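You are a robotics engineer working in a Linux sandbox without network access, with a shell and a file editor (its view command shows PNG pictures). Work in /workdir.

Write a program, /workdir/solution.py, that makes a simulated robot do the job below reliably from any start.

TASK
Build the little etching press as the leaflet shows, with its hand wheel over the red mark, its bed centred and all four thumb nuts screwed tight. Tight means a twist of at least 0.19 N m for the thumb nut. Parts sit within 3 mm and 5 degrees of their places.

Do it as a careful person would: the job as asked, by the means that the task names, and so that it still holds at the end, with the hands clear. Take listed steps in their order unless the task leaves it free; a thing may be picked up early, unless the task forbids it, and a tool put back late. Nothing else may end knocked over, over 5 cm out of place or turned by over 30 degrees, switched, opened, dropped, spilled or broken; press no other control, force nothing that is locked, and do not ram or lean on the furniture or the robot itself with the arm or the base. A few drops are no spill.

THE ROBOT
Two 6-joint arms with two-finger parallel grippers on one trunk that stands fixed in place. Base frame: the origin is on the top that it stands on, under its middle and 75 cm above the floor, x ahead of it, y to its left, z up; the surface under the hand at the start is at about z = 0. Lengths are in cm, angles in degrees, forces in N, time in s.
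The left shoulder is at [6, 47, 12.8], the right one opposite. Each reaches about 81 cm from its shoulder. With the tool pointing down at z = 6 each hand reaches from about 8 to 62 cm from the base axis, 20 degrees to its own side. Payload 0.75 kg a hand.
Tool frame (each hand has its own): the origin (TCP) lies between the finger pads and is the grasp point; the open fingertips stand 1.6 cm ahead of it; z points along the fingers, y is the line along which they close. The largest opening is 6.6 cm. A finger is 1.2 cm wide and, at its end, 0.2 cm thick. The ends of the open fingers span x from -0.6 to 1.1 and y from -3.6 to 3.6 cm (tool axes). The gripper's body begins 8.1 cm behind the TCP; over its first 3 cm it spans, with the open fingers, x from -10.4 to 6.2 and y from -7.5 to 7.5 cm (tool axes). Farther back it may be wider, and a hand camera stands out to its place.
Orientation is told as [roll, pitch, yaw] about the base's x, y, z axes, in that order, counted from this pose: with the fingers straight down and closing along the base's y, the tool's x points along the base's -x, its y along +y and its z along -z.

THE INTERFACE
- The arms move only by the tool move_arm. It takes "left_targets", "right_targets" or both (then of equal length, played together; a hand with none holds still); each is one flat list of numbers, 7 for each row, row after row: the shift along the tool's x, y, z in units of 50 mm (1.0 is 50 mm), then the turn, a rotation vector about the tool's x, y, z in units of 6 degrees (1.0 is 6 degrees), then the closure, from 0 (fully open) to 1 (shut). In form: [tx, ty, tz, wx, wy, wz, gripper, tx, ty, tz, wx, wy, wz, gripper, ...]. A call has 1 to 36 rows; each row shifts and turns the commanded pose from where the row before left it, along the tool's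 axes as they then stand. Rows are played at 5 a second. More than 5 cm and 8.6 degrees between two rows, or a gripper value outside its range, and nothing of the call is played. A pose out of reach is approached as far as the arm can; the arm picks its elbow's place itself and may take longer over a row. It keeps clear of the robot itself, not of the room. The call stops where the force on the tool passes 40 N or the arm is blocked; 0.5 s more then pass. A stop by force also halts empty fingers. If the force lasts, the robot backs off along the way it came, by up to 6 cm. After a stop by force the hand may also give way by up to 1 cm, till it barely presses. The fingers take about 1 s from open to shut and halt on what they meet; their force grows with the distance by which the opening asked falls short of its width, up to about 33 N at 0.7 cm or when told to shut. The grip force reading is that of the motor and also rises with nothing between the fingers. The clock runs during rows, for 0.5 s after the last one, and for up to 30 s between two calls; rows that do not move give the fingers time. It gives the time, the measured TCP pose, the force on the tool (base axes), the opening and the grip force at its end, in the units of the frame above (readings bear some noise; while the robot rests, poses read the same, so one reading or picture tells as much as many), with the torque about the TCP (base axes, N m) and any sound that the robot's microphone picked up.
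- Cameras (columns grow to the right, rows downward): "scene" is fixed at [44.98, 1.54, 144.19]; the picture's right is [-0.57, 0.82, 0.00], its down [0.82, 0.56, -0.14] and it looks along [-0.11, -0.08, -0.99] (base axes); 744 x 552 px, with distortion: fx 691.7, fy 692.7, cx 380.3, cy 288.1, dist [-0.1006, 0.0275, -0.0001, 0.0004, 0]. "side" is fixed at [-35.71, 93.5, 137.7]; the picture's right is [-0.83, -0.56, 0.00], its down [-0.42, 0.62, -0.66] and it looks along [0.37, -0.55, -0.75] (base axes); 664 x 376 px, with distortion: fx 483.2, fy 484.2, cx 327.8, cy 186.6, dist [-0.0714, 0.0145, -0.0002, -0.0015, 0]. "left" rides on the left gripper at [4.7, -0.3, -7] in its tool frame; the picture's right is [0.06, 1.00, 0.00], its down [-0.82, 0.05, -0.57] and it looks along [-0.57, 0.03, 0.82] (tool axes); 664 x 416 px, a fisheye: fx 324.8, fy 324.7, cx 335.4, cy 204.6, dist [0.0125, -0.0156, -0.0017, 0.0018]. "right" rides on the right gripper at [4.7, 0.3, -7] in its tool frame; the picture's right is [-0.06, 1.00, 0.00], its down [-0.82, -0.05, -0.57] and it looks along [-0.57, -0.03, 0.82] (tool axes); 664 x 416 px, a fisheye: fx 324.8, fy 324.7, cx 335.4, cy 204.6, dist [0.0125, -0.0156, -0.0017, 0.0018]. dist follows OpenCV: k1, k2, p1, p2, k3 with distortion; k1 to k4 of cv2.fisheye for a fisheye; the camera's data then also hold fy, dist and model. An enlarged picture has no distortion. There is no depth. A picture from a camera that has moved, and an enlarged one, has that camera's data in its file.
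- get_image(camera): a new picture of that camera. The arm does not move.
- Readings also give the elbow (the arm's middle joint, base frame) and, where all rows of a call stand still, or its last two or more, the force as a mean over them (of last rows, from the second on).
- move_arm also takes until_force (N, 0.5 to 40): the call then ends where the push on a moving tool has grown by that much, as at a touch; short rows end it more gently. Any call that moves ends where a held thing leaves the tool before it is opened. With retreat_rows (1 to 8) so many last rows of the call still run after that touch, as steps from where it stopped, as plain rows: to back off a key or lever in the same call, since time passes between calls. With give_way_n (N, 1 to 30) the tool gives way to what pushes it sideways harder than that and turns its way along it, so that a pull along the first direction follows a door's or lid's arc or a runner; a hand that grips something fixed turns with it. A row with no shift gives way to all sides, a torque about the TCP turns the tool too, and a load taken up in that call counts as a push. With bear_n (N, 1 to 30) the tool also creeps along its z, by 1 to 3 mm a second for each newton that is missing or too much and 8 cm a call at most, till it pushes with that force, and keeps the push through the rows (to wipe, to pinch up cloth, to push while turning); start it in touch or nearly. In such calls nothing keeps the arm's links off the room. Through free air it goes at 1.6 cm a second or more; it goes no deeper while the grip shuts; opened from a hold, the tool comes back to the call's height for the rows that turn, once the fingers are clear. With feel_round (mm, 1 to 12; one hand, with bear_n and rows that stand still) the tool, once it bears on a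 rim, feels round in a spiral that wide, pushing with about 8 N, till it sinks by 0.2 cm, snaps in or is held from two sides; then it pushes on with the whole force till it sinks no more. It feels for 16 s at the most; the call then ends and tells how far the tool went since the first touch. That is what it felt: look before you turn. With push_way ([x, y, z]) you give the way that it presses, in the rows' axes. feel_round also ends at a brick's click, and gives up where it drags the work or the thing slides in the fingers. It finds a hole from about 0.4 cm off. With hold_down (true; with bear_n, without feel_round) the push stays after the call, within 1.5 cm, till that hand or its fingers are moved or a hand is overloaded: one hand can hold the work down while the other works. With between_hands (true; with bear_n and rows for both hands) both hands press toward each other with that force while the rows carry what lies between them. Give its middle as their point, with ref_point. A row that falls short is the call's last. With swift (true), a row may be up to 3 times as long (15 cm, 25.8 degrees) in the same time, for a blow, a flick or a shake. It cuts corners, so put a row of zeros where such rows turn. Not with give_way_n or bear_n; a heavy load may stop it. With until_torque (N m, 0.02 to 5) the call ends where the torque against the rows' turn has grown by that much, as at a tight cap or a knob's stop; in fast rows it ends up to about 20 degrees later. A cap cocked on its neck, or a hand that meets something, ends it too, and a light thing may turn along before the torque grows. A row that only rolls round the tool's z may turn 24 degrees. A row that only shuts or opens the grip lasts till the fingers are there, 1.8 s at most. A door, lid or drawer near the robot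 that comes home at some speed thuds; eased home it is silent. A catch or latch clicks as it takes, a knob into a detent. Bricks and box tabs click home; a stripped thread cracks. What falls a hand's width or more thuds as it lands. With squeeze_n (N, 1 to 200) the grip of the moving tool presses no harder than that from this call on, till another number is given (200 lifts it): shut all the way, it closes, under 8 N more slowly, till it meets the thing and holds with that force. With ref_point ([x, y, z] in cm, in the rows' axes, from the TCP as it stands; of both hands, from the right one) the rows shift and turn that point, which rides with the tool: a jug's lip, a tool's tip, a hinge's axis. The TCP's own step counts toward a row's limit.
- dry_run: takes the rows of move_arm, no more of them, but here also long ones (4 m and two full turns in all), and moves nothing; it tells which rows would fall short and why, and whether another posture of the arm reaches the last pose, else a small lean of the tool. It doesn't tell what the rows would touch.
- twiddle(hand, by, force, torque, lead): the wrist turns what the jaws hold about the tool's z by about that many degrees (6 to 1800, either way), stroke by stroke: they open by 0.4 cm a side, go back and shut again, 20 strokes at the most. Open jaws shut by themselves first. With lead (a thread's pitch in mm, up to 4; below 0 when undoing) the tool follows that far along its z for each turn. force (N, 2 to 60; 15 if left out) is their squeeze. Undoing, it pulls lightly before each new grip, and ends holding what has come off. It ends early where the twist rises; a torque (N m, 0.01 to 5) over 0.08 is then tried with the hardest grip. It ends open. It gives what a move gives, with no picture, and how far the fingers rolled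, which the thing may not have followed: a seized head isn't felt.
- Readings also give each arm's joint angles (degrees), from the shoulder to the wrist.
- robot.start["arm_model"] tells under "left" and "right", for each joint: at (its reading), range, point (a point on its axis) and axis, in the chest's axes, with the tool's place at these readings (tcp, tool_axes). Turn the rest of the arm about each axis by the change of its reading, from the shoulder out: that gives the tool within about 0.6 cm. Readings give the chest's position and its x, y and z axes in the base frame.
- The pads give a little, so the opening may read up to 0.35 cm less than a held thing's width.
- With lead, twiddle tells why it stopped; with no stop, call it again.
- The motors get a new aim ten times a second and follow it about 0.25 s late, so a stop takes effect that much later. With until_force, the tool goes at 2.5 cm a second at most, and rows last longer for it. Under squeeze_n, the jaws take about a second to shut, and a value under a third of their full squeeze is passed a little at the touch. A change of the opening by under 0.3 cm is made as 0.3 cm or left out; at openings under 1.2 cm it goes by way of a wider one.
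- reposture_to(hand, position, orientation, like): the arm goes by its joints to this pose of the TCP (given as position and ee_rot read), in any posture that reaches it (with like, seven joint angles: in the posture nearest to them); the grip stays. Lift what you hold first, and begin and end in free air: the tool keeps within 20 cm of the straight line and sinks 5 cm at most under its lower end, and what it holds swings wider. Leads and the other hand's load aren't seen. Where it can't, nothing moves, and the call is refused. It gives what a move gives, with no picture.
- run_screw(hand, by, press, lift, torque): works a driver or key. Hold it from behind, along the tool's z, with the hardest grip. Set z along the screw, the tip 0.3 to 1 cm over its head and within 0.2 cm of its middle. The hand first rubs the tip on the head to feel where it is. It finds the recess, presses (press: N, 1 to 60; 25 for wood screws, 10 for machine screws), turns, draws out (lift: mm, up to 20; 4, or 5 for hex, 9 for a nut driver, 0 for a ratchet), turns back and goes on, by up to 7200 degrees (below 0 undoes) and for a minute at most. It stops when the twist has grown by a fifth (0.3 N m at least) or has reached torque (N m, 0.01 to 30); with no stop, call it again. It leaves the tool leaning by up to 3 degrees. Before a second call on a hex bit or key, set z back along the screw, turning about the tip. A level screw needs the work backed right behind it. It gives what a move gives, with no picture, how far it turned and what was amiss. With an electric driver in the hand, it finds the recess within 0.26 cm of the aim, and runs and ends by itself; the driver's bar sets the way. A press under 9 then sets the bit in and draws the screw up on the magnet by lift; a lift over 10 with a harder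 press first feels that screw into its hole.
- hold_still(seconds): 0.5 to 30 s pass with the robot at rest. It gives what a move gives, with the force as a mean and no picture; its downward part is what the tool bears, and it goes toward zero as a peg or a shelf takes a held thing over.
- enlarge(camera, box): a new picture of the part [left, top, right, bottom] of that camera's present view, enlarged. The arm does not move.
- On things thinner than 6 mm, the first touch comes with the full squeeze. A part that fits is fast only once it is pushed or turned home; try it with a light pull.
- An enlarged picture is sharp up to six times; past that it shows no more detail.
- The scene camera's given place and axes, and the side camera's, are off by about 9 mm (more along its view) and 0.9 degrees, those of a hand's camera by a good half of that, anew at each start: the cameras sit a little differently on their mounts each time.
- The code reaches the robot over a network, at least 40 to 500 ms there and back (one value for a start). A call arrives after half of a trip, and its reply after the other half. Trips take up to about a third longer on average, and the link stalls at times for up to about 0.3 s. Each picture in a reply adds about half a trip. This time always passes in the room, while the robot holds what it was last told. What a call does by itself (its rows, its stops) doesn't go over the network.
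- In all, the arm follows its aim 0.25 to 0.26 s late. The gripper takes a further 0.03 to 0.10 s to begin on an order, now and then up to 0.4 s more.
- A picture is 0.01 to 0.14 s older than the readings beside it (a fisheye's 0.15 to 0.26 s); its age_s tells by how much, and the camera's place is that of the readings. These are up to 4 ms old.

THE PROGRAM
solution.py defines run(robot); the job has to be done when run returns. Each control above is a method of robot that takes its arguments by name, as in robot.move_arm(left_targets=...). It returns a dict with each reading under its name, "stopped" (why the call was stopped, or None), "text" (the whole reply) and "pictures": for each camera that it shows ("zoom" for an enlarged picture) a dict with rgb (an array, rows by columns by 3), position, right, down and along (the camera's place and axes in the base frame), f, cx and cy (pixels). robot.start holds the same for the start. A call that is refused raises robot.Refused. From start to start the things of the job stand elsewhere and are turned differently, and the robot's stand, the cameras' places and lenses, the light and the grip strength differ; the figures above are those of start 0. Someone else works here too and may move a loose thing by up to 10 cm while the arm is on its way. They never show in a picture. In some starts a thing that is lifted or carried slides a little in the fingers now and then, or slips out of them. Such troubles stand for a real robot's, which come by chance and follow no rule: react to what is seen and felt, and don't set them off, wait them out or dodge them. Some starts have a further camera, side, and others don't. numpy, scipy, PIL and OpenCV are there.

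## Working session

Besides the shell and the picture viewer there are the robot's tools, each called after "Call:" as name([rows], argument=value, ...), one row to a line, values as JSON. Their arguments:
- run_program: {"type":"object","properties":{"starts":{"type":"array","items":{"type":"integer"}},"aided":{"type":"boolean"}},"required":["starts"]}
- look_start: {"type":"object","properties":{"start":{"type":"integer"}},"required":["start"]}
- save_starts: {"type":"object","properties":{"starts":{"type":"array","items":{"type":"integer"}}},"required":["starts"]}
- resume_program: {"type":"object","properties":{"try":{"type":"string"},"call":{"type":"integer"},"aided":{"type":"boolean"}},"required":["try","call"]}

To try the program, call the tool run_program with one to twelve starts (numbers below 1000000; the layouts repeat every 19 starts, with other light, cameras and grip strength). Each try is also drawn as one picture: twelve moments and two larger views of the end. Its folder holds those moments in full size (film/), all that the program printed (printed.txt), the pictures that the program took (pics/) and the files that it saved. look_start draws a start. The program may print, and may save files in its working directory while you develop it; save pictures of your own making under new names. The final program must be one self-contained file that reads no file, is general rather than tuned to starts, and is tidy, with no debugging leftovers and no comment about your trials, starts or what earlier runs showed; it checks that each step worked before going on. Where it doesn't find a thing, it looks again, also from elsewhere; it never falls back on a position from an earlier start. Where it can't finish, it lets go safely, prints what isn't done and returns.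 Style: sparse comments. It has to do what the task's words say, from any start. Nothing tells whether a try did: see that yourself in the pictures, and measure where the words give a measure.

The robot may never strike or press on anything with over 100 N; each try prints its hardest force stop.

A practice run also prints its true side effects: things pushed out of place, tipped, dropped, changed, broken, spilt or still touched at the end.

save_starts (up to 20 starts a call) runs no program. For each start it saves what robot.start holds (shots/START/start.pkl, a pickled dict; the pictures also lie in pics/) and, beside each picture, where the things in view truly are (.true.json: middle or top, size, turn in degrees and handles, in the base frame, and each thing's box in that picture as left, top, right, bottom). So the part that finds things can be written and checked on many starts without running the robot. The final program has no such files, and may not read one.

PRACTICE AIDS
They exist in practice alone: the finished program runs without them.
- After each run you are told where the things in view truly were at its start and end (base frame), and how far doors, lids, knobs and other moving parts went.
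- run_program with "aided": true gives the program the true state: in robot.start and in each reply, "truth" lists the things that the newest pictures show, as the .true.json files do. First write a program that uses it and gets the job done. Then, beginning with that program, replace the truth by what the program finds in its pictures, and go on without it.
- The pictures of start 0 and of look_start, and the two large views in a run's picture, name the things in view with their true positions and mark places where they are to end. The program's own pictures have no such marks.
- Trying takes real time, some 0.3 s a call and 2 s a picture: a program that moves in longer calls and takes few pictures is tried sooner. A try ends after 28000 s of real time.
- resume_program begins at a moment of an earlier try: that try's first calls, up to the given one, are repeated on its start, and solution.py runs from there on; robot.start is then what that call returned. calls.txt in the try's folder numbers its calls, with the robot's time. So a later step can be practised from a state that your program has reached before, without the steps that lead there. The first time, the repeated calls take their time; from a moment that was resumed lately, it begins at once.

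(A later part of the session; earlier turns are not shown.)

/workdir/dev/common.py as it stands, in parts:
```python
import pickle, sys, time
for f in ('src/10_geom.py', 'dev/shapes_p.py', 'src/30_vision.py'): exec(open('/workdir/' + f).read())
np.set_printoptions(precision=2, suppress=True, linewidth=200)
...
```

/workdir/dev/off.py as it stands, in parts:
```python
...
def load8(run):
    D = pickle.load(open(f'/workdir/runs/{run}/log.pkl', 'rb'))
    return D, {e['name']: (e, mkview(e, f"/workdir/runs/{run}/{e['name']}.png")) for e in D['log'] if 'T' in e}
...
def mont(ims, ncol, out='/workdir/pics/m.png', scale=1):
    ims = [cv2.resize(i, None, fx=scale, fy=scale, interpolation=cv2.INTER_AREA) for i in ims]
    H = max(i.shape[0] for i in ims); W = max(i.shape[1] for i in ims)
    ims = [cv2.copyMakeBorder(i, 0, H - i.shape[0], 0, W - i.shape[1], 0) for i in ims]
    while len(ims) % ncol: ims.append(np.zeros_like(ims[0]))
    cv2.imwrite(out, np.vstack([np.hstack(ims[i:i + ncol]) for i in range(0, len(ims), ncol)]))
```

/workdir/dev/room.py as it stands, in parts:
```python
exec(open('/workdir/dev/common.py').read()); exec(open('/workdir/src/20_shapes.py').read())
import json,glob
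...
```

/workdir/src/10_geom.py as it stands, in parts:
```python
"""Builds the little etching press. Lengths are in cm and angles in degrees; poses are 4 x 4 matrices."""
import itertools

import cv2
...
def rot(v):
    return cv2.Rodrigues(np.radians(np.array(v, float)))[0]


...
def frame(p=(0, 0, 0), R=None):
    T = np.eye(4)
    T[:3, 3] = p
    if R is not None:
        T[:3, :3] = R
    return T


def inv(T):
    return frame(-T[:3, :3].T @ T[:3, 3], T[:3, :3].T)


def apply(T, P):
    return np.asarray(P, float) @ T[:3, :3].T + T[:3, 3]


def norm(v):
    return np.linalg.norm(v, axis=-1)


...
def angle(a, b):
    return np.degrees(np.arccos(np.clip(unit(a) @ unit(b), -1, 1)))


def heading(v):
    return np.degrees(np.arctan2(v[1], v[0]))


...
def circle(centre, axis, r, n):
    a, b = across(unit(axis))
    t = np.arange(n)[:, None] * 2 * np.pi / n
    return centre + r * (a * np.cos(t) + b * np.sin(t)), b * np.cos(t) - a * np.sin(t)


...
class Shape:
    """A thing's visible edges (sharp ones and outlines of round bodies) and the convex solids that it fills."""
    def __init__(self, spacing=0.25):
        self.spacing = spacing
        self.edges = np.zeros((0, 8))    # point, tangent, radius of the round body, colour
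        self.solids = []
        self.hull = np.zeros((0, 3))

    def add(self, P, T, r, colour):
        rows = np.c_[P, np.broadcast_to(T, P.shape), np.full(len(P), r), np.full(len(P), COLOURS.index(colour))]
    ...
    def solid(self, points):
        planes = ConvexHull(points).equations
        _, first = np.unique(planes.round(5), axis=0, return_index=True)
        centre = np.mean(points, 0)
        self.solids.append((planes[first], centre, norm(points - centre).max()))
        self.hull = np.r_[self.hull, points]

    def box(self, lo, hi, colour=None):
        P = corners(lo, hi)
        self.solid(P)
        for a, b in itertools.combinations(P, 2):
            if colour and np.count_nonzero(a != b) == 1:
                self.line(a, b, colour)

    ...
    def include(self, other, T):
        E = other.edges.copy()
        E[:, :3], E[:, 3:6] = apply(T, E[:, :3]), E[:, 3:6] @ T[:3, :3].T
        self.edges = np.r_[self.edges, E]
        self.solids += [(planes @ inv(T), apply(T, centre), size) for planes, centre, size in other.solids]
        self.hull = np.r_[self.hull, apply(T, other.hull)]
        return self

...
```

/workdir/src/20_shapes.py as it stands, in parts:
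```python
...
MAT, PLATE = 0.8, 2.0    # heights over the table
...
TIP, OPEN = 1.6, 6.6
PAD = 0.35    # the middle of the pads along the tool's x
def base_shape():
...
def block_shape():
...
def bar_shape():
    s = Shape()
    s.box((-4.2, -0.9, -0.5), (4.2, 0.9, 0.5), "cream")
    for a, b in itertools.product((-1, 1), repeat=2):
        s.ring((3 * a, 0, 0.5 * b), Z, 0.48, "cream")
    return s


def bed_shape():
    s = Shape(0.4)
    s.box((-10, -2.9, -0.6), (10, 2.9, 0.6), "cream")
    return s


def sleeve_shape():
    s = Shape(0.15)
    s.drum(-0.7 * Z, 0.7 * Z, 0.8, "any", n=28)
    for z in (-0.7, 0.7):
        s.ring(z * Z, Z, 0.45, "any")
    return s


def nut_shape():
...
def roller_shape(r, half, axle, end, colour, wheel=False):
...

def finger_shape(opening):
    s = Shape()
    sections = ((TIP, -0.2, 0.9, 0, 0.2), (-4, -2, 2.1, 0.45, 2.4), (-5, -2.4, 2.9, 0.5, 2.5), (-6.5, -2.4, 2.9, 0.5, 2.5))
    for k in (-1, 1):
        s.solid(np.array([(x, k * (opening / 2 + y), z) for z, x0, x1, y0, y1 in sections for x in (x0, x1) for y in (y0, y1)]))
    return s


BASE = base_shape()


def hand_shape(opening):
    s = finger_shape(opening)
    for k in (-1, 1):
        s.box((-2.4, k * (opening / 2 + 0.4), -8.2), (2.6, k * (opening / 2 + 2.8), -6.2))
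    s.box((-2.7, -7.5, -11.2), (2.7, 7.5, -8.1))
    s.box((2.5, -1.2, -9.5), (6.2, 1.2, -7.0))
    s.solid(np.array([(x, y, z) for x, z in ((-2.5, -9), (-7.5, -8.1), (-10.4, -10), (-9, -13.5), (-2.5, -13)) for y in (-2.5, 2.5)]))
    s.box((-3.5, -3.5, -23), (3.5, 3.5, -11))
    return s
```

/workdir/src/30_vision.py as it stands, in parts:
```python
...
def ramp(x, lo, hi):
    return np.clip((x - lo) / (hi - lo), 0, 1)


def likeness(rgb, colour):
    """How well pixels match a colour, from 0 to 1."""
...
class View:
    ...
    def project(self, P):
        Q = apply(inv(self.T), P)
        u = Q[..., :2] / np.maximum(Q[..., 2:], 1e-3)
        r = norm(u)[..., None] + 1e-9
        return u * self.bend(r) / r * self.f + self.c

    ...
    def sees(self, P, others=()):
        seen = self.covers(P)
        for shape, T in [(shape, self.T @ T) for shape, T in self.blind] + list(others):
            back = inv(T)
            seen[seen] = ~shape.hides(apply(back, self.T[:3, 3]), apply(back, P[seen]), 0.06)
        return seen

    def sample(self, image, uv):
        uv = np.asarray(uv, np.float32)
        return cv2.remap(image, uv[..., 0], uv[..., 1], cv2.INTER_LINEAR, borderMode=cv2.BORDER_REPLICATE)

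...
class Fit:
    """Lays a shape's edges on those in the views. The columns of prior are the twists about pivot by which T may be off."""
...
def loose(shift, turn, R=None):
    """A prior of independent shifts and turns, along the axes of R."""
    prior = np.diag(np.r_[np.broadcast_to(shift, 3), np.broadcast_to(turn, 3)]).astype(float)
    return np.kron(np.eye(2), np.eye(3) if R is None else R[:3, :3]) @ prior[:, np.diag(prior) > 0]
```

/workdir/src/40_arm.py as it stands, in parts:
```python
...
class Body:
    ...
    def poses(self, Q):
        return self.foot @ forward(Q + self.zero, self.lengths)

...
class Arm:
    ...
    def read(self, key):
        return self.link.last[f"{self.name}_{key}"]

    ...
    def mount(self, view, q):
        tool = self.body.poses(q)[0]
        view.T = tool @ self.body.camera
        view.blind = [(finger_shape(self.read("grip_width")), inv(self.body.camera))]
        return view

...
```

View /workdir/pics/m.png

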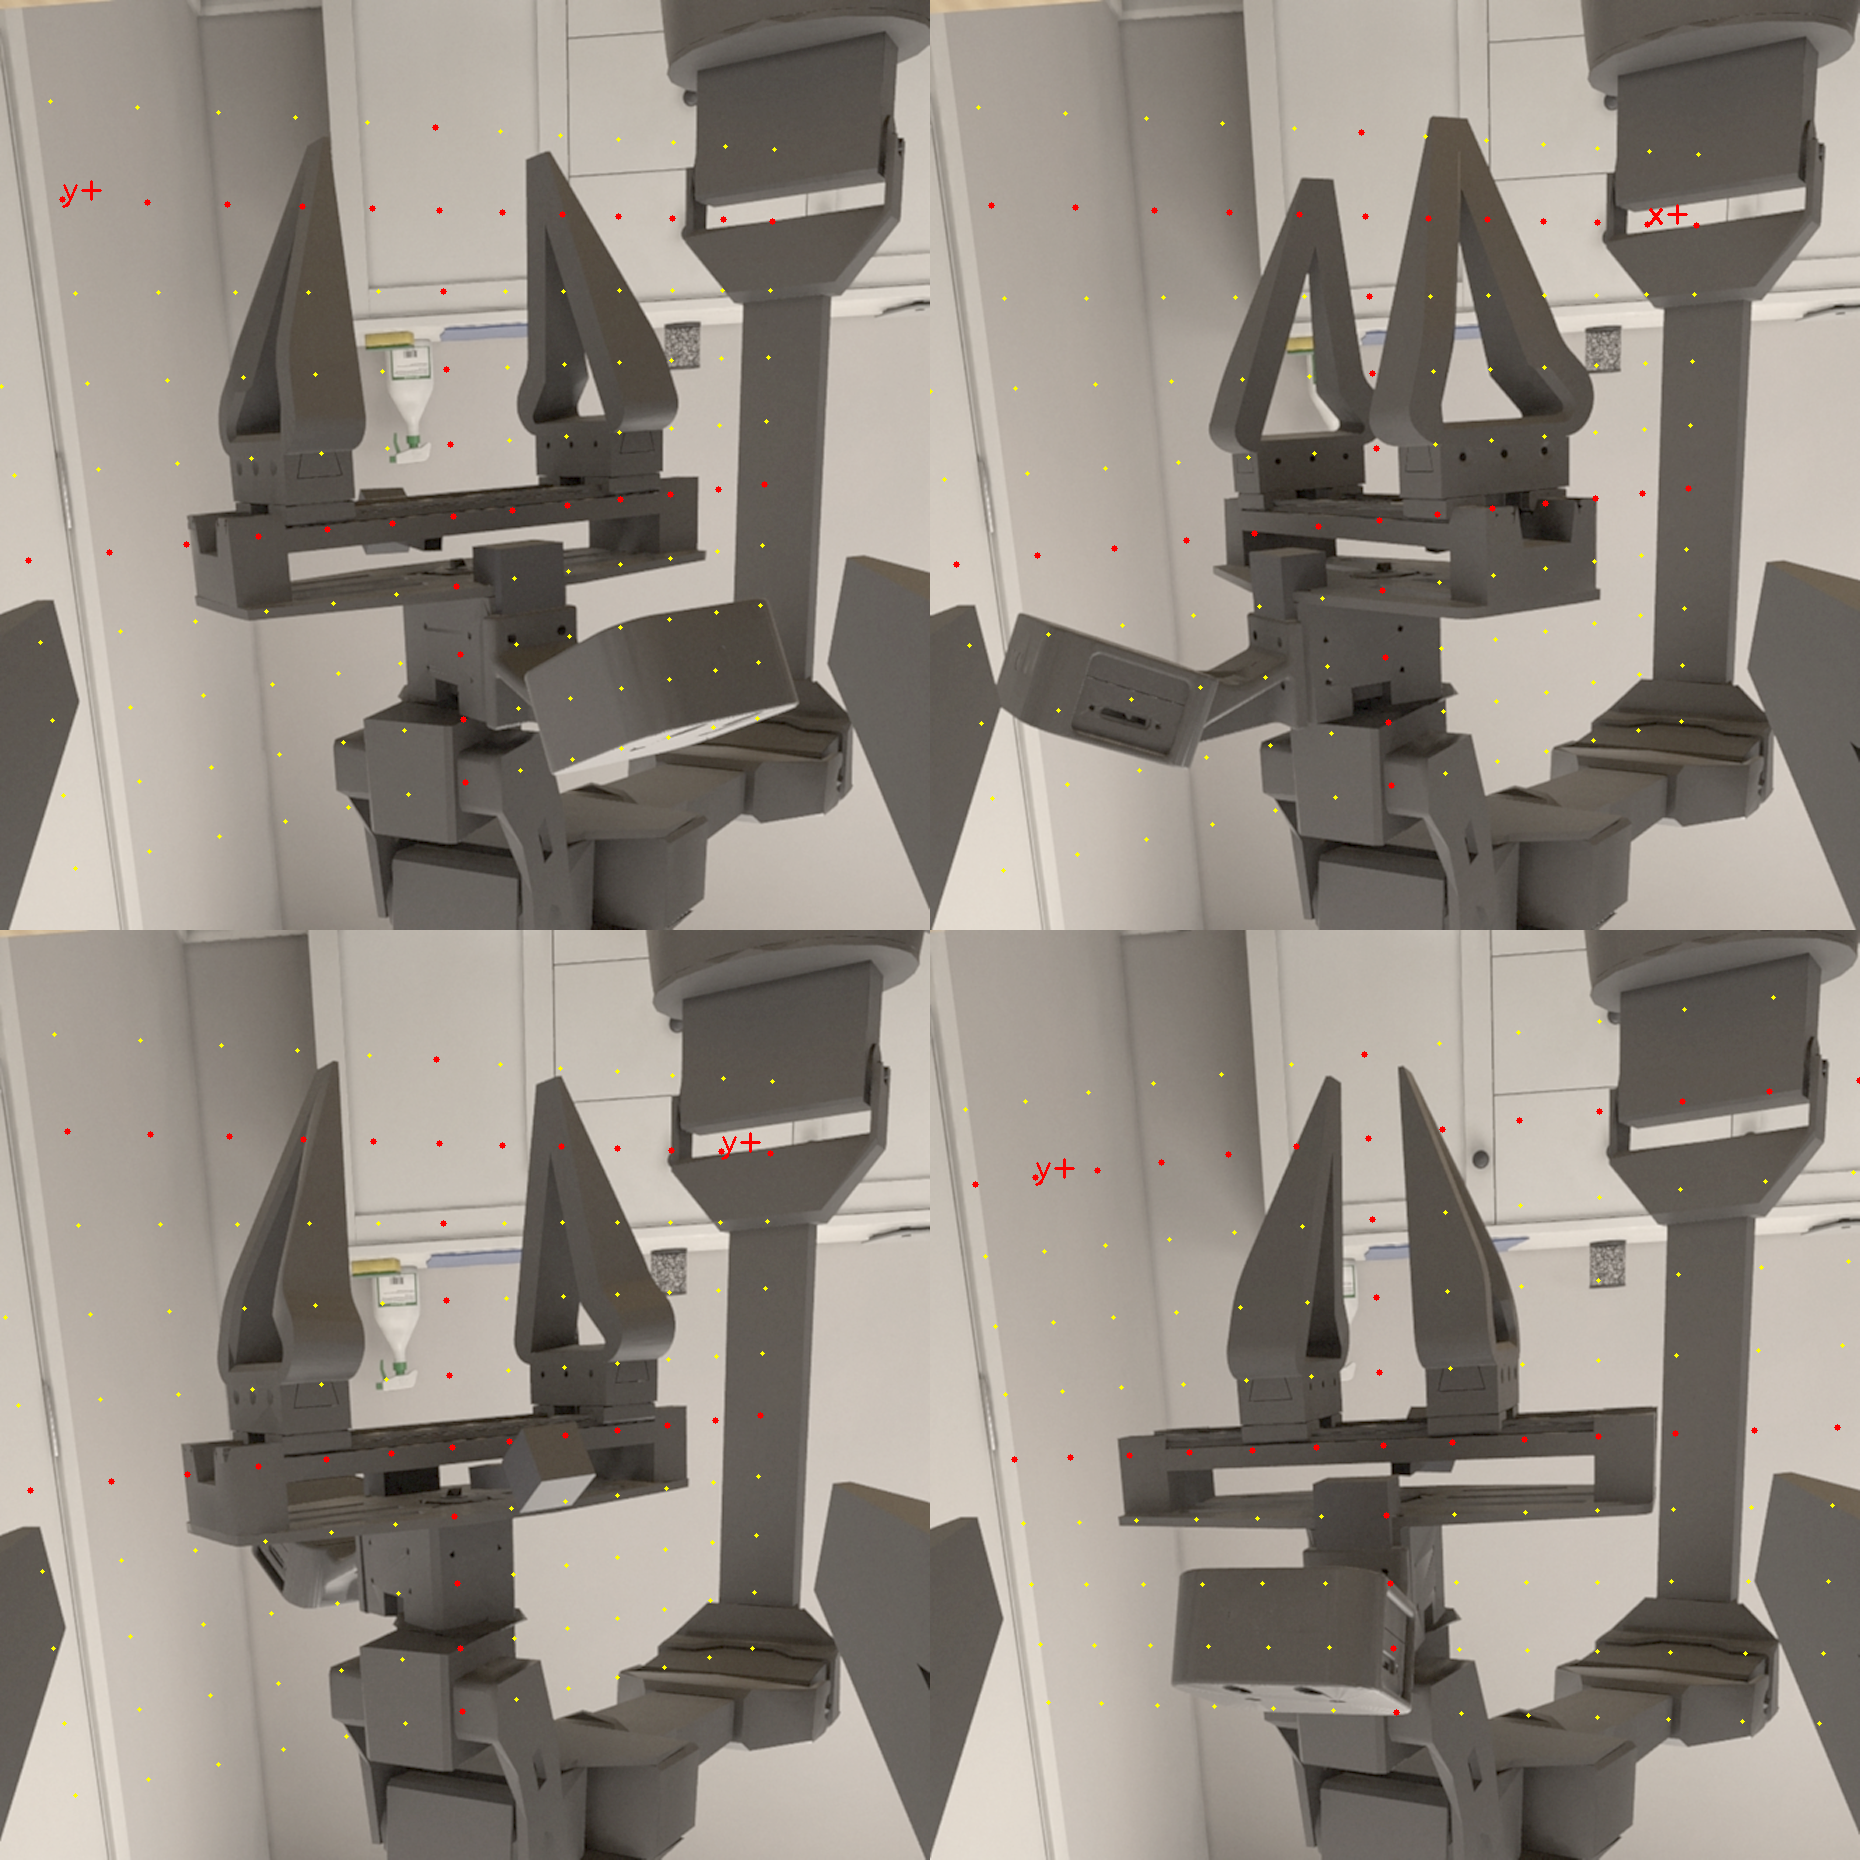

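```bash
cd /workdir && python3 - <<'E'
s = open('src/20_shapes.py').read()
i = s.index('def finger_shape')
s = s[:i] + '''def finger_shape(opening):
    s = Shape()
    sections = ((TIP, -0.2, 0.9, 0, 0.2), (-4, -2, 2.2, 0.45, 2.4), (-5, -2.4, 2.8, 0.5, 2.5), (-7.7, -2, 2.4, 0.4, 2.6))
    for k in (-1, 1):
        s.solid(np.array([(x, k * (opening / 2 + y), z) for z, x0, x1, y0, y1 in sections for x in (x0, x1) for y in (y0, y1)]))
    return s


def hand_shape(opening):
    s = finger_shape(opening)
    s.box((-2.1, -7.6, -10.4), (2.5, 7.6, -7.6))
    s.box((4, -1.3, -9.3), (6.4, 1.3, -6.7))
    s.box((-10.6, -2.4, -15.3), (-3, 2.4, -10))
    s.box((-3.4, -3.4, -23), (3.4, 3.4, -9.3))
    return s


BASE = base_shape()
'''
open('src/20_shapes.py', 'w').write(s)
E
cat > dev/mos1.py <<'E'
exec(open('/workdir/dev/off.py').read())
ims = []
for run in ('008_start17', '008_start3'):
    D, V = load8(run); views = [v for n, (e, v) in V.items() if '_cal' in n or '_sur' in n]
    t0 = time.time()
    step = .15
    ys, xs = np.meshgrid(np.arange(62, -62, -step), np.arange(56, -2, -step)); G = np.dstack([xs, ys, 0 * xs + 1.5]); g = G[::5, ::5]
    tot = np.zeros(G.shape, np.float32); W = np.zeros(xs.shape, np.float32)
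    for v in views:
        P = g.reshape(-1, 3); d = P - v.T[:3, 3]
        ok = v.sees(P, [(BASE, D['B'])]).reshape(g.shape[:2]).astype(np.uint8)
        edge = np.minimum(cv2.distanceTransform(ok, cv2.DIST_L2, 3) - 1, 3).clip(0) / 3
        w = edge * ((-d[:, 2] / norm(d) ** 2 * 30) ** 6).reshape(ok.shape)
        w = cv2.resize(w.astype(np.float32), xs.shape[::-1]) ** 2
        tot += v.sample(v.smooth, v.project(G)) * w[..., None]; W += w
    M = (tot / (W[..., None] + 1e-12)).astype(np.uint8); print(time.time() - t0)
    bg = cv2.medianBlur(M, 51)
    an = norm(np.log((M + 8.) / (bg + 8.)))
    ims += [M[..., ::-1], cv2.cvtColor((an * 400).clip(0, 255).astype(np.uint8), cv2.COLOR_GRAY2BGR)]
mont(ims, 2)
E
python3 dev/mos1.py
```

```text
1.3054451942443848
1.1150412559509277
```

View /workdir/pics/m.png

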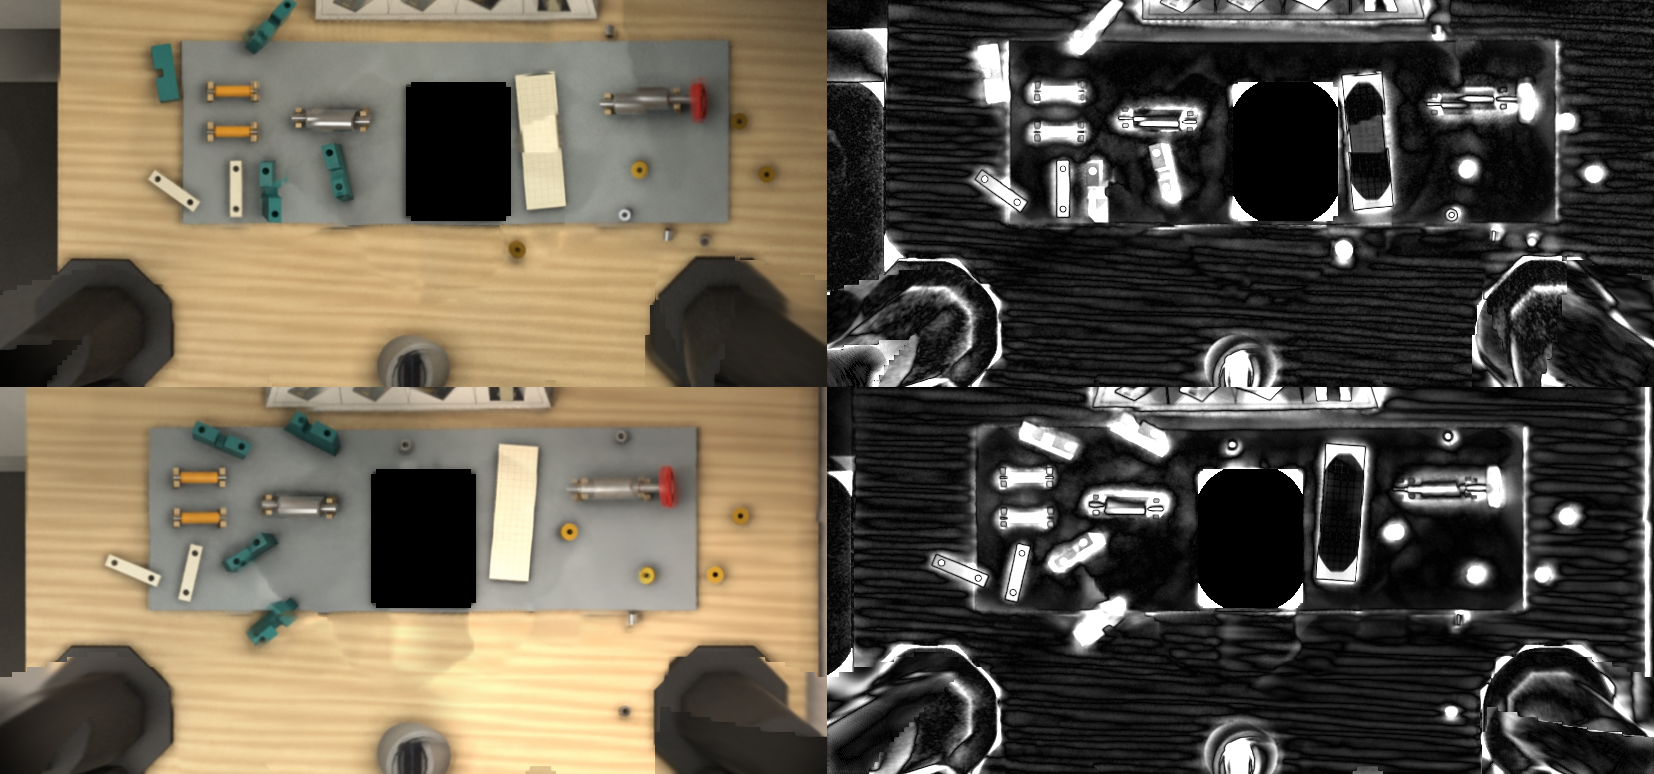

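```bash
cd /workdir && python3 - <<'E'
s = open('src/10_geom.py').read()
s = s.replace('''        self.hull = np.zeros((0, 3))

''', '''        self.hull, self.skin = np.zeros((2, 0, 3))

''')
s = s.replace('''        planes = ConvexHull(points).equations
        _, first = np.unique(planes.round(5), axis=0, return_index=True)
        centre = np.mean(points, 0)
        self.solids.append((planes[first], centre, norm(points - centre).max()))
        self.hull = np.r_[self.hull, points]
''', '''        hull, centre = ConvexHull(points), np.mean(points, 0)
        _, first = np.unique(hull.equations.round(5), axis=0, return_index=True)
        self.solids.append((hull.equations[first], centre, norm(points - centre).max()))
        self.hull = np.r_[self.hull, points]
        pairs = {pair for face in hull.simplices for pair in itertools.combinations(sorted(face), 2)}
        skin = np.concatenate([points] + [np.linspace(points[a], points[b], 2 + int(norm(points[a] - points[b]) / 0.4)) for a, b in pairs])
        self.skin = np.r_[self.skin, skin[np.unique(np.round(skin / 0.3), axis=0, return_index=True)[1]]]
''')
s = s.replace('''        self.hull = np.r_[self.hull, apply(T, other.hull)]
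''', '''        self.hull, self.skin = np.r_[self.hull, apply(T, other.hull)], np.r_[self.skin, apply(T, other.skin)]
''')
s = s.replace('import itertools\n', 'import functools\nimport itertools\n')
open('src/10_geom.py', 'w').write(s)
s = open('src/20_shapes.py').read()
s = s.replace('def finger_shape', '@functools.lru_cache(None)\ndef finger_shape').replace('''def hand_shape(opening):
    s = finger_shape(opening)
''', '''@functools.lru_cache(None)
def hand_shape(opening):
    s = Shape().include(finger_shape(opening), frame())
''')
s = s.replace('BASE = base_shape()\n', '''class Kind:
    """A sort of part: how it can lie, which turns leave it the same, and how the fingers can take it."""

    def __init__(self, name, count, shape, colour, rests, turns, grips, pad=PAD):
        self.name, self.count, self.shape, self.colour = name, count, shape, colour
        self.rests = [rot(v) for v in rests]
        self.turns = np.array([frame(R=R) for R in turns])
        grasps = []
        for (axis, width, point, depth), lean, flip, shy in itertools.product(grips, range(0, 360, 9), (1, -1), (0, 0.3)):
            z = rot(axis * lean) @ (X if axis[2] else Z)
            x = np.cross(flip * axis, z)
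            if depth - shy > 0.2:
                grasps.append((frame(point + z * (depth - shy - TIP) - x * pad, np.c_[x, flip * axis, z]), width, shy))
        self.grasps, self.widths, self.shy = map(np.array, zip(*grasps)) if grasps else [()] * 3

    def lying(self, rest, x, y, floor, yaw):
        return frame((x, y, floor - (self.shape.hull @ rest[2]).min()), rot(Z * yaw) @ rest)

    def yaws(self, rest, step):
        """The turns on the table that give different poses."""
        same = [heading(R[:, 0]) % 360 for R in rest @ self.turns[:, :3, :3] @ rest.T if R[2, 2] > 0.999]
        return np.arange(0, min([a for a in same if a > 1] + [360]) - 1, step)


O = np.zeros(3)
HALF = [rot(Z * a) for a in (0, 180)]
ROUND = [rot(Z * a) for a in range(0, 360, 15)]
BASE = Kind("base", 1, base_shape(), "dark", [O], HALF[:1], [])
BLOCK = Kind("bearing block", 4, block_shape(), "teal", [O, 90 * X, 90 * Y, 180 * X], HALF,
             [(Y, 1.8, O, 0.8), (Z, 3.0, 1.75 * X, 0.6), (Z, 3.0, -1.75 * X, 0.6)])
BAR = Kind("bridge bar", 2, bar_shape(), "cream", [O, 90 * X, 90 * Y], HALF + [R @ rot(180 * X) for R in HALF],
           [(Y, 1.8, O, 0.35), (Z, 1.0, O, 0.6)])
BED = Kind("bed", 1, bed_shape(), "cream", [O], HALF, [(Y, 5.8, O, 0.3)])
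SLEEVE = Kind("sleeve", 4, sleeve_shape(), "any", [O, 90 * Y], ROUND + [R @ rot(180 * Y) for R in ROUND], [(Y, 1.6, O, 0.55)])
NUT = Kind("thumb nut", 4, nut_shape(), "gold", [O, 90 * Y, 180 * Y], ROUND, [(Y, 2.35, 0.3 * Z, 0.85)], pad=0)
LOWER = Kind("lower roller", 1, roller_shape(1.5, 4, 0.6, 6, "any"), "any", [O], HALF, [(X, 3.0, O, 0.7)])
THIN = Kind("thin roller", 2, roller_shape(0.8, 2.85, 0.3, 3.9, "gold"), "gold", [O], HALF, [(X, 1.6, O, 0.55)])
TOP = Kind("top roller", 1, roller_shape(1.5, 4, 0.6, 6, "any", True), "any", [O], HALF[:1], [(X, 3.0, -1.0 * Y, 0.8)])
KINDS = (TOP, BED, BLOCK, BAR, THIN, NUT, LOWER, SLEEVE)


class Thing:
    def __init__(self, kind, T):
        self.kind, self.shape, self.T, self.seat = kind, kind.shape, T, None
''')
open('src/20_shapes.py', 'w').write(s)
E
cat > src/35_find.py <<'E'

# ---------------------------------------------------------------- finding things

class Chart:
    """The table from above, pieced together from views. Rows run along x and columns along y."""

    STEP, ORIGIN, SIZE = 0.16, np.array([-6.0, -64.0]), (425, 800)

    def __init__(self, views):
        self.views = views
        grid = np.dstack([self.place(np.indices(self.SIZE).transpose(1, 2, 0)), np.full(self.SIZE, 1.5)])
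        total, weights = np.zeros(grid.shape, np.float32), np.zeros(self.SIZE, np.float32)
        for view in views:
            coarse = grid[2::5, 2::5]
            sharp = view.sharpness(coarse.reshape(-1, 3)).reshape(coarse.shape[:2])
            inside = ramp(cv2.distanceTransform((sharp > 0).astype(np.uint8), cv2.DIST_L2, 3), 1, 4)
            weight = cv2.resize((inside * sharp ** 6).astype(np.float32), self.SIZE[::-1]) ** 2
            total += view.sample(view.smooth, view.project(grid)) * weight[..., None]
            weights += weight
        self.rgb, self.shown = total / (weights[..., None] + 1e-20), weights > 1e-9
        self.grain = self.edges(np.sqrt(self.rgb + 6) * 10, 4.0) * cv2.erode(self.shown.astype(np.uint8), np.ones((5, 5)))
        self.grain = np.array([cv2.GaussianBlur(layer, (0, 0), 0.8) for layer in self.grain])

    @classmethod
    def place(cls, cells):
        return cls.ORIGIN + cls.STEP * np.asarray(cells)

    @classmethod
    def cell(cls, P):
        cells = np.clip(np.round((P[..., :2] - cls.ORIGIN) / cls.STEP), 0, np.array(cls.SIZE) - 1)
        return tuple(np.moveaxis(np.nan_to_num(cells).astype(int), -1, 0))

    @staticmethod
    def edges(image, knee):
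        """Edge strength, up to 1, times the cosine and sine of twice its direction."""
        gx, gy = (np.atleast_3d(cv2.Sobel(image, cv2.CV_32F, *d, scale=1 / 8)) for d in ((1, 0), (0, 1)))
        xx, yy, xy = (gx * gx).sum(2), (gy * gy).sum(2), (gx * gy).sum(2)
        return np.array([xx - yy, 2 * xy]) / (xx + yy + knee ** 2)

    def paint(self, image, shape, T, origin, value=1):
        """Fills what the shape covers, seen from above."""
        for planes, _, _ in shape.solids:
            own = shape.hull[(shape.hull @ planes[:, :3].T + planes[:, 3]).max(1) < 1e-6]
            cells = (apply(T, own)[:, 1::-1] - origin[::-1]) / self.STEP
            cv2.fillConvexPoly(image, cv2.convexHull(np.round(16 * cells).astype(np.int32)), value, shift=4)
        return image

    def cover(self, placed, margin):
        image = np.zeros(self.SIZE, np.uint8)
        for shape, T in placed:
            self.paint(image, shape, T, self.ORIGIN)
        return cv2.distanceTransform(1 - image, cv2.DIST_L2, 3) * self.STEP <= margin

    def floor(self, B):
        """Heights of the table, the mat (known by its colour round the base) and the plate."""
        plain = np.log(cv2.medianBlur(self.rgb.astype(np.uint8), 15) + 8.0)
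        hue = plain - plain.mean(2, keepdims=True)
        plate = self.cover([(BASE.shape, B)], 0)
        rim = self.cover([(BASE.shape, B)], 2.5) & ~self.cover([(BASE.shape, B)], 1) & self.shown
        mat = (norm(hue - np.median(hue[rim], 0)) < 0.14) & self.shown | plate
        _, labels = cv2.connectedComponents(cv2.morphologyEx(mat.astype(np.uint8), cv2.MORPH_OPEN, np.ones((9, 9))))
        local = apply(inv(B), np.c_[self.place(np.argwhere(labels == labels[self.cell(B[:3, 3])])), np.zeros(np.sum(labels == labels[self.cell(B[:3, 3])]))])
        return plate, local

    def guesses(self, kind, rest, free, count):
        """Where the outline of the kind fits best: x, y, yaw and how well."""
        colour = likeness(self.rgb, kind.colour).astype(np.float32)
        n = int(norm(kind.shape.hull @ rest[:2].T).max() / self.STEP) + 4
        scores, yaws = [], kind.yaws(rest, 15 if n < 15 else 8)
        for yaw in yaws:
            patch = self.paint(np.zeros((2 * n + 1,) * 2, np.float32), kind.shape, frame(R=rot(Z * yaw) @ rest), np.full(2, -n * self.STEP))
            pattern = self.edges(cv2.GaussianBlur(patch, (0, 0), 0.8), 0.25)
            pattern /= np.hypot(*pattern).sum()
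            outline = sum(cv2.filter2D(a, -1, b) for a, b in zip(self.grain, pattern))
            scores.append((outline + 0.05) * cv2.filter2D(colour * free, -1, patch / patch.sum()) ** 2)
        best, found = np.max(scores, 0) * free, []
        for _ in range(count):
            i, j = np.unravel_index(best.argmax(), self.SIZE)
            if best[i, j] > 0.04:
                found.append((*self.place((i, j)), yaws[np.argmax([score[i, j] for score in scores])], best[i, j]))
            cv2.circle(best, (int(j), int(i)), max(8, n // 2), 0, -1)
        return found

    def fit(self, kind, T, others):
        points = apply(T, kind.shape.hull)
        worth = [view.sharpness(points, others).mean() for view in self.views]
        views = [self.views[i] for i in np.argsort(worth)[:-4:-1] if worth[i] > 0.4 * max(worth)]
        return Fit(views, kind.shape, T, loose((0.5, 0.5, 0.4), (4, 4, 5)), others=others)
E
python3 - <<'E'
s = open('/workdir/src/30_vision.py').read()
s = s.replace('''    def sample(self, image, uv):''', '''    def sharpness(self, P, others=()):
        """How well points show: 1 when seen straight down from 30 cm, 0 when hidden."""
        d = self.T[:3, 3] - P
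        return self.sees(P, others) * 30 * np.maximum(d[:, 2], 0) / norm(d) ** 2

    def sample(self, image, uv):''')
open('/workdir/src/30_vision.py', 'w').write(s)
s = open('/workdir/src/40_arm.py').read()
s = s.replace('finger_shape(self.read("grip_width"))', 'finger_shape(round(self.read("grip_width"), 1))')
open('/workdir/src/40_arm.py', 'w').write(s)
E
cat > dev/det1.py <<'E'
exec(open('/workdir/dev/off.py').read())
run = sys.argv[1]
D, V = load8(run); views = [v for n, (e, v) in V.items() if '_cal' in n or '_sur' in n]; B = D['B']
t0 = time.time(); C = Chart(views); print('chart', time.time() - t0)
for t in D['truth']: print('   ', t['name'], np.array(t['centre']), t['yaw'], t['tilt'])
known = [(BASE.shape, B)]
P = C.place(np.indices(C.SIZE).transpose(1, 2, 0))
table = C.shown & (norm(P) > 6) & (norm(P - [6, 47]) > 11) & (norm(P - [6, -47]) > 11)
for kind in KINDS:
    t0 = time.time(); free = (table & ~C.cover(known, 0.5)).astype(np.float32); res = []
    for r, rest in enumerate(kind.rests):
        for x, y, yaw, s in C.guesses(kind, rest, free, kind.count + 2):
            fl = MAT if abs(y - B[1, 3]) < 41 and -11.2 < x - B[0, 3] < 17 else 0
            for a in kind.yaws(rest, 180):
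                f = C.fit(kind, kind.lying(rest, x, y, fl, yaw + a), known)
                res.append((f.score, f.count, r, s, f.T))
    print(kind.name, f'{time.time() - t0:.1f}s'); acc = []
    for sc, n, r, s, T in sorted(res, key=lambda e: -e[0]):
        dup = any(norm(T[:2, 3] - A[:2, 3]) < 1.5 for A in acc)
        ok = not dup and len(acc) < kind.count
        if ok: acc.append(T); known.append((kind.shape, T))
        if sc > .3 or ok: print('  ', 'OK ' if ok else 'dup' if dup else '---', f'{sc:.2f} n{n} rest{r} tmpl {s:.2f}', T[:3, 3], f'yaw {heading(T[:3, 0]):.0f} tilt {angle(T[:3, :3] @ kind.rests[r][2], Z):.0f}')
E
python3 dev/det1.py 008_start17
```

```text
chart 1.2692432403564453
    bearing block [51.4 21.6  2.1] 49.0 9
    bearing block [44.7 37.1  0.9] -82.0 90
    bearing block [29.7 10.8  2.3] -76.0 0
    bearing block [27.3 21.5  2.3] -90.0 0
    lower press roller [37.8 12.   2.6] -180.0 90
    thin bed roller [35.8 27.   2. ] -180.0 90
    thin bed roller [41.8 27.   2. ] -180.0 90
    spacer sleeve [ 23.4 -32.2   1.5] 138.0 0
    spacer sleeve [ 51.2 -29.5   0.7] 92.0 90
    spacer sleeve [ 19.2 -43.9   0.7] 65.0 0
    spacer sleeve [ 20.1 -38.4   0.7] -94.0 90
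    press bed [ 34.3 -19.2   1.4] 95.0 0
    top press roller [ 39.9 -36.6   3.9] -180.0 90
    bridge bar [27.3 26.5  1.3] -90.0 0
    bridge bar [27.  35.8  1.1] 146.0 9
    thumb nut [ 18.1 -15.7   0.9] 106.0 0
top roller 3.9s
   OK  0.54 n386 rest0 tmpl 0.38 [ 40.51 -34.65   3.69] yaw -0 tilt 1
   dup 0.33 n435 rest0 tmpl 0.38 [ 40.4  -34.37   3.86] yaw -178 tilt 3
bed 2.0s
   OK  0.90 n365 rest0 tmpl 0.50 [ 34.8  -18.97   1.44] yaw 5 tilt 1
   --- 0.52 n387 rest0 tmpl 0.32 [ 39.52 -18.53   1.46] yaw 5 tilt 2
bearing block 9.9s
   OK  0.76 n549 rest1 tmpl 0.53 [45.19 37.27  0.72] yaw -172 tilt 0
   OK  0.73 n474 rest0 tmpl 0.37 [27.77 21.66  2.22] yaw 0 tilt 2
   dup 0.73 n604 rest1 tmpl 0.09 [45.16 37.27  0.83] yaw -172 tilt 1
   dup 0.68 n554 rest1 tmpl 0.53 [45.19 37.27  0.73] yaw 8 tilt 0
   OK  0.68 n530 rest0 tmpl 0.42 [30.18 11.05  2.18] yaw 14 tilt 1
   dup 0.68 n473 rest3 tmpl 0.37 [27.77 21.66  2.21] yaw 1 tilt 2
   dup 0.66 n606 rest1 tmpl 0.09 [45.17 37.26  0.81] yaw 8 tilt 1
   OK  0.65 n536 rest0 tmpl 0.41 [51.98 21.61  1.7 ] yaw 138 tilt 8
   dup 0.63 n546 rest3 tmpl 0.19 [51.95 21.63  1.72] yaw 138 tilt 8
   dup 0.63 n546 rest3 tmpl 0.41 [51.99 21.6   1.68] yaw 138 tilt 8
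   dup 0.61 n474 rest0 tmpl 0.19 [51.92 21.76  1.85] yaw 138 tilt 8
   dup 0.61 n528 rest3 tmpl 0.42 [30.19 11.05  2.17] yaw 14 tilt 1
   dup 0.35 n465 rest1 tmpl 0.23 [27.76 21.13  1.75] yaw 3 tilt 3
   --- 0.35 n332 rest2 tmpl 0.43 [53.29 20.38  4.53] yaw -26 tilt 9
   dup 0.33 n508 rest2 tmpl 0.43 [52.12 21.4   4.23] yaw 40 tilt 9
   dup 0.32 n472 rest1 tmpl 0.23 [27.76 21.02  1.67] yaw -179 tilt 9
   dup 0.32 n560 rest3 tmpl 0.40 [45.17 36.71  0.38] yaw 9 tilt 2
   --- 0.32 n391 rest3 tmpl 0.15 [54.74 19.42  1.35] yaw 137 tilt 5
   --- 0.31 n391 rest0 tmpl 0.15 [54.75 19.41  1.41] yaw 137 tilt 5
   dup 0.30 n506 rest1 tmpl 0.12 [52.79 22.02  0.97] yaw 139 tilt 2
bridge bar 4.3s
   OK  0.80 n509 rest0 tmpl 0.68 [27.46 35.94  0.99] yaw 55 tilt 7
   OK  0.73 n527 rest0 tmpl 0.67 [27.77 26.68  1.33] yaw 0 tilt 1
   --- 0.41 n525 rest1 tmpl 0.47 [ 54.31 -10.57   1.36] yaw 90 tilt 11
   --- 0.40 n490 rest1 tmpl 0.50 [ 57.94 -25.65   1.24] yaw 17 tilt 5
   --- 0.37 n523 rest1 tmpl 0.47 [54.46 -0.55  1.15] yaw 90 tilt 10
   --- 0.32 n504 rest1 tmpl 0.48 [ 54.19 -20.76   1.52] yaw 90 tilt 4
   --- 0.31 n523 rest0 tmpl 0.45 [ 61.37 -17.51   0.63] yaw 0 tilt 0
thin roller 1.9s
   OK  0.68 n318 rest0 tmpl 0.33 [36.33 27.22  1.81] yaw -1 tilt 2
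   OK  0.66 n318 rest0 tmpl 0.34 [42.33 27.25  1.79] yaw 0 tilt 0
   dup 0.66 n316 rest0 tmpl 0.08 [36.33 27.14  1.8 ] yaw 1 tilt 2
   dup 0.65 n317 rest0 tmpl 0.09 [42.33 27.27  1.83] yaw 179 tilt 0
thumb nut 3.2s
   OK  0.72 n242 rest0 tmpl 0.77 [ 18.61 -15.53   0.86] yaw 0 tilt 0
   OK  0.69 n222 rest0 tmpl 0.63 [ 37.89 -48.81   0.78] yaw 0 tilt 1
   OK  0.69 n220 rest0 tmpl 0.66 [ 29.89 -52.98   0.55] yaw -0 tilt 1
   OK  0.54 n234 rest0 tmpl 0.59 [ 30.88 -33.98   1.75] yaw 0 tilt 0
   dup 0.51 n292 rest2 tmpl 0.66 [ 29.88 -52.98   1.14] yaw 180 tilt 1
   dup 0.51 n273 rest2 tmpl 0.63 [ 37.9  -48.82   1.26] yaw 180 tilt 3
   dup 0.49 n309 rest2 tmpl 0.77 [ 18.59 -15.56   1.47] yaw -180 tilt 2
   dup 0.46 n288 rest1 tmpl 0.49 [ 30.19 -52.97   0.94] yaw 0 tilt 0
   dup 0.42 n283 rest1 tmpl 0.05 [ 18.58 -15.74   1.38] yaw 88 tilt 2
   dup 0.42 n252 rest1 tmpl 0.55 [ 18.48 -15.27   1.27] yaw 121 tilt 2
   dup 0.39 n292 rest1 tmpl 0.05 [ 18.63 -15.28   1.26] yaw -91 tilt 3
   dup 0.38 n309 rest2 tmpl 0.59 [ 30.88 -33.97   2.38] yaw -180 tilt 1
   dup 0.37 n288 rest1 tmpl 0.49 [ 37.63 -48.83   1.22] yaw 1 tilt 2
   dup 0.32 n306 rest1 tmpl 0.55 [ 18.8  -15.72   1.38] yaw 119 tilt 0
   dup 0.32 n315 rest1 tmpl 0.49 [ 38.16 -48.82   1.22] yaw 179 tilt 2
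   dup 0.32 n299 rest1 tmpl 0.47 [ 30.84 -34.26   2.23] yaw 90 tilt 1
   dup 0.31 n288 rest1 tmpl 0.49 [ 29.65 -52.99   1.05] yaw 1 tilt 1
lower roller 1.8s
   OK  0.61 n375 rest0 tmpl 0.46 [38.34 12.21  2.54] yaw -0 tilt 0
   --- 0.43 n358 rest0 tmpl 0.42 [ 51.48 -24.11   1.69] yaw -1 tilt 3
sleeve 1.8s
   OK  0.63 n269 rest1 tmpl 0.57 [ 55.28 -19.38   1.78] yaw -93 tilt 2
   OK  0.63 n245 rest1 tmpl 0.48 [ 55.15 -22.94   1.89] yaw -95 tilt 4
   OK  0.63 n247 rest0 tmpl 0.73 [ 23.98 -31.93   1.54] yaw 0 tilt 1
   OK  0.58 n248 rest0 tmpl 0.53 [ 19.82 -43.69   0.84] yaw 0 tilt 1
   dup 0.53 n258 rest1 tmpl 0.53 [ 20.01 -43.6    0.9 ] yaw 97 tilt 0
   dup 0.43 n249 rest1 tmpl 0.60 [ 24.   -31.82   1.67] yaw 152 tilt 2
   --- 0.37 n249 rest1 tmpl 0.49 [ 61.45 -19.96   1.31] yaw 92 tilt 2
   --- 0.32 n249 rest0 tmpl 0.42 [ 55.47 -11.26   0.46] yaw -0 tilt 0
   --- 0.32 n250 rest0 tmpl 0.39 [ 60.58 -10.04   0.61] yaw -0 tilt 2
   --- 0.30 n250 rest0 tmpl 0.40 [57.74  9.75  1.58] yaw -0 tilt 1
```

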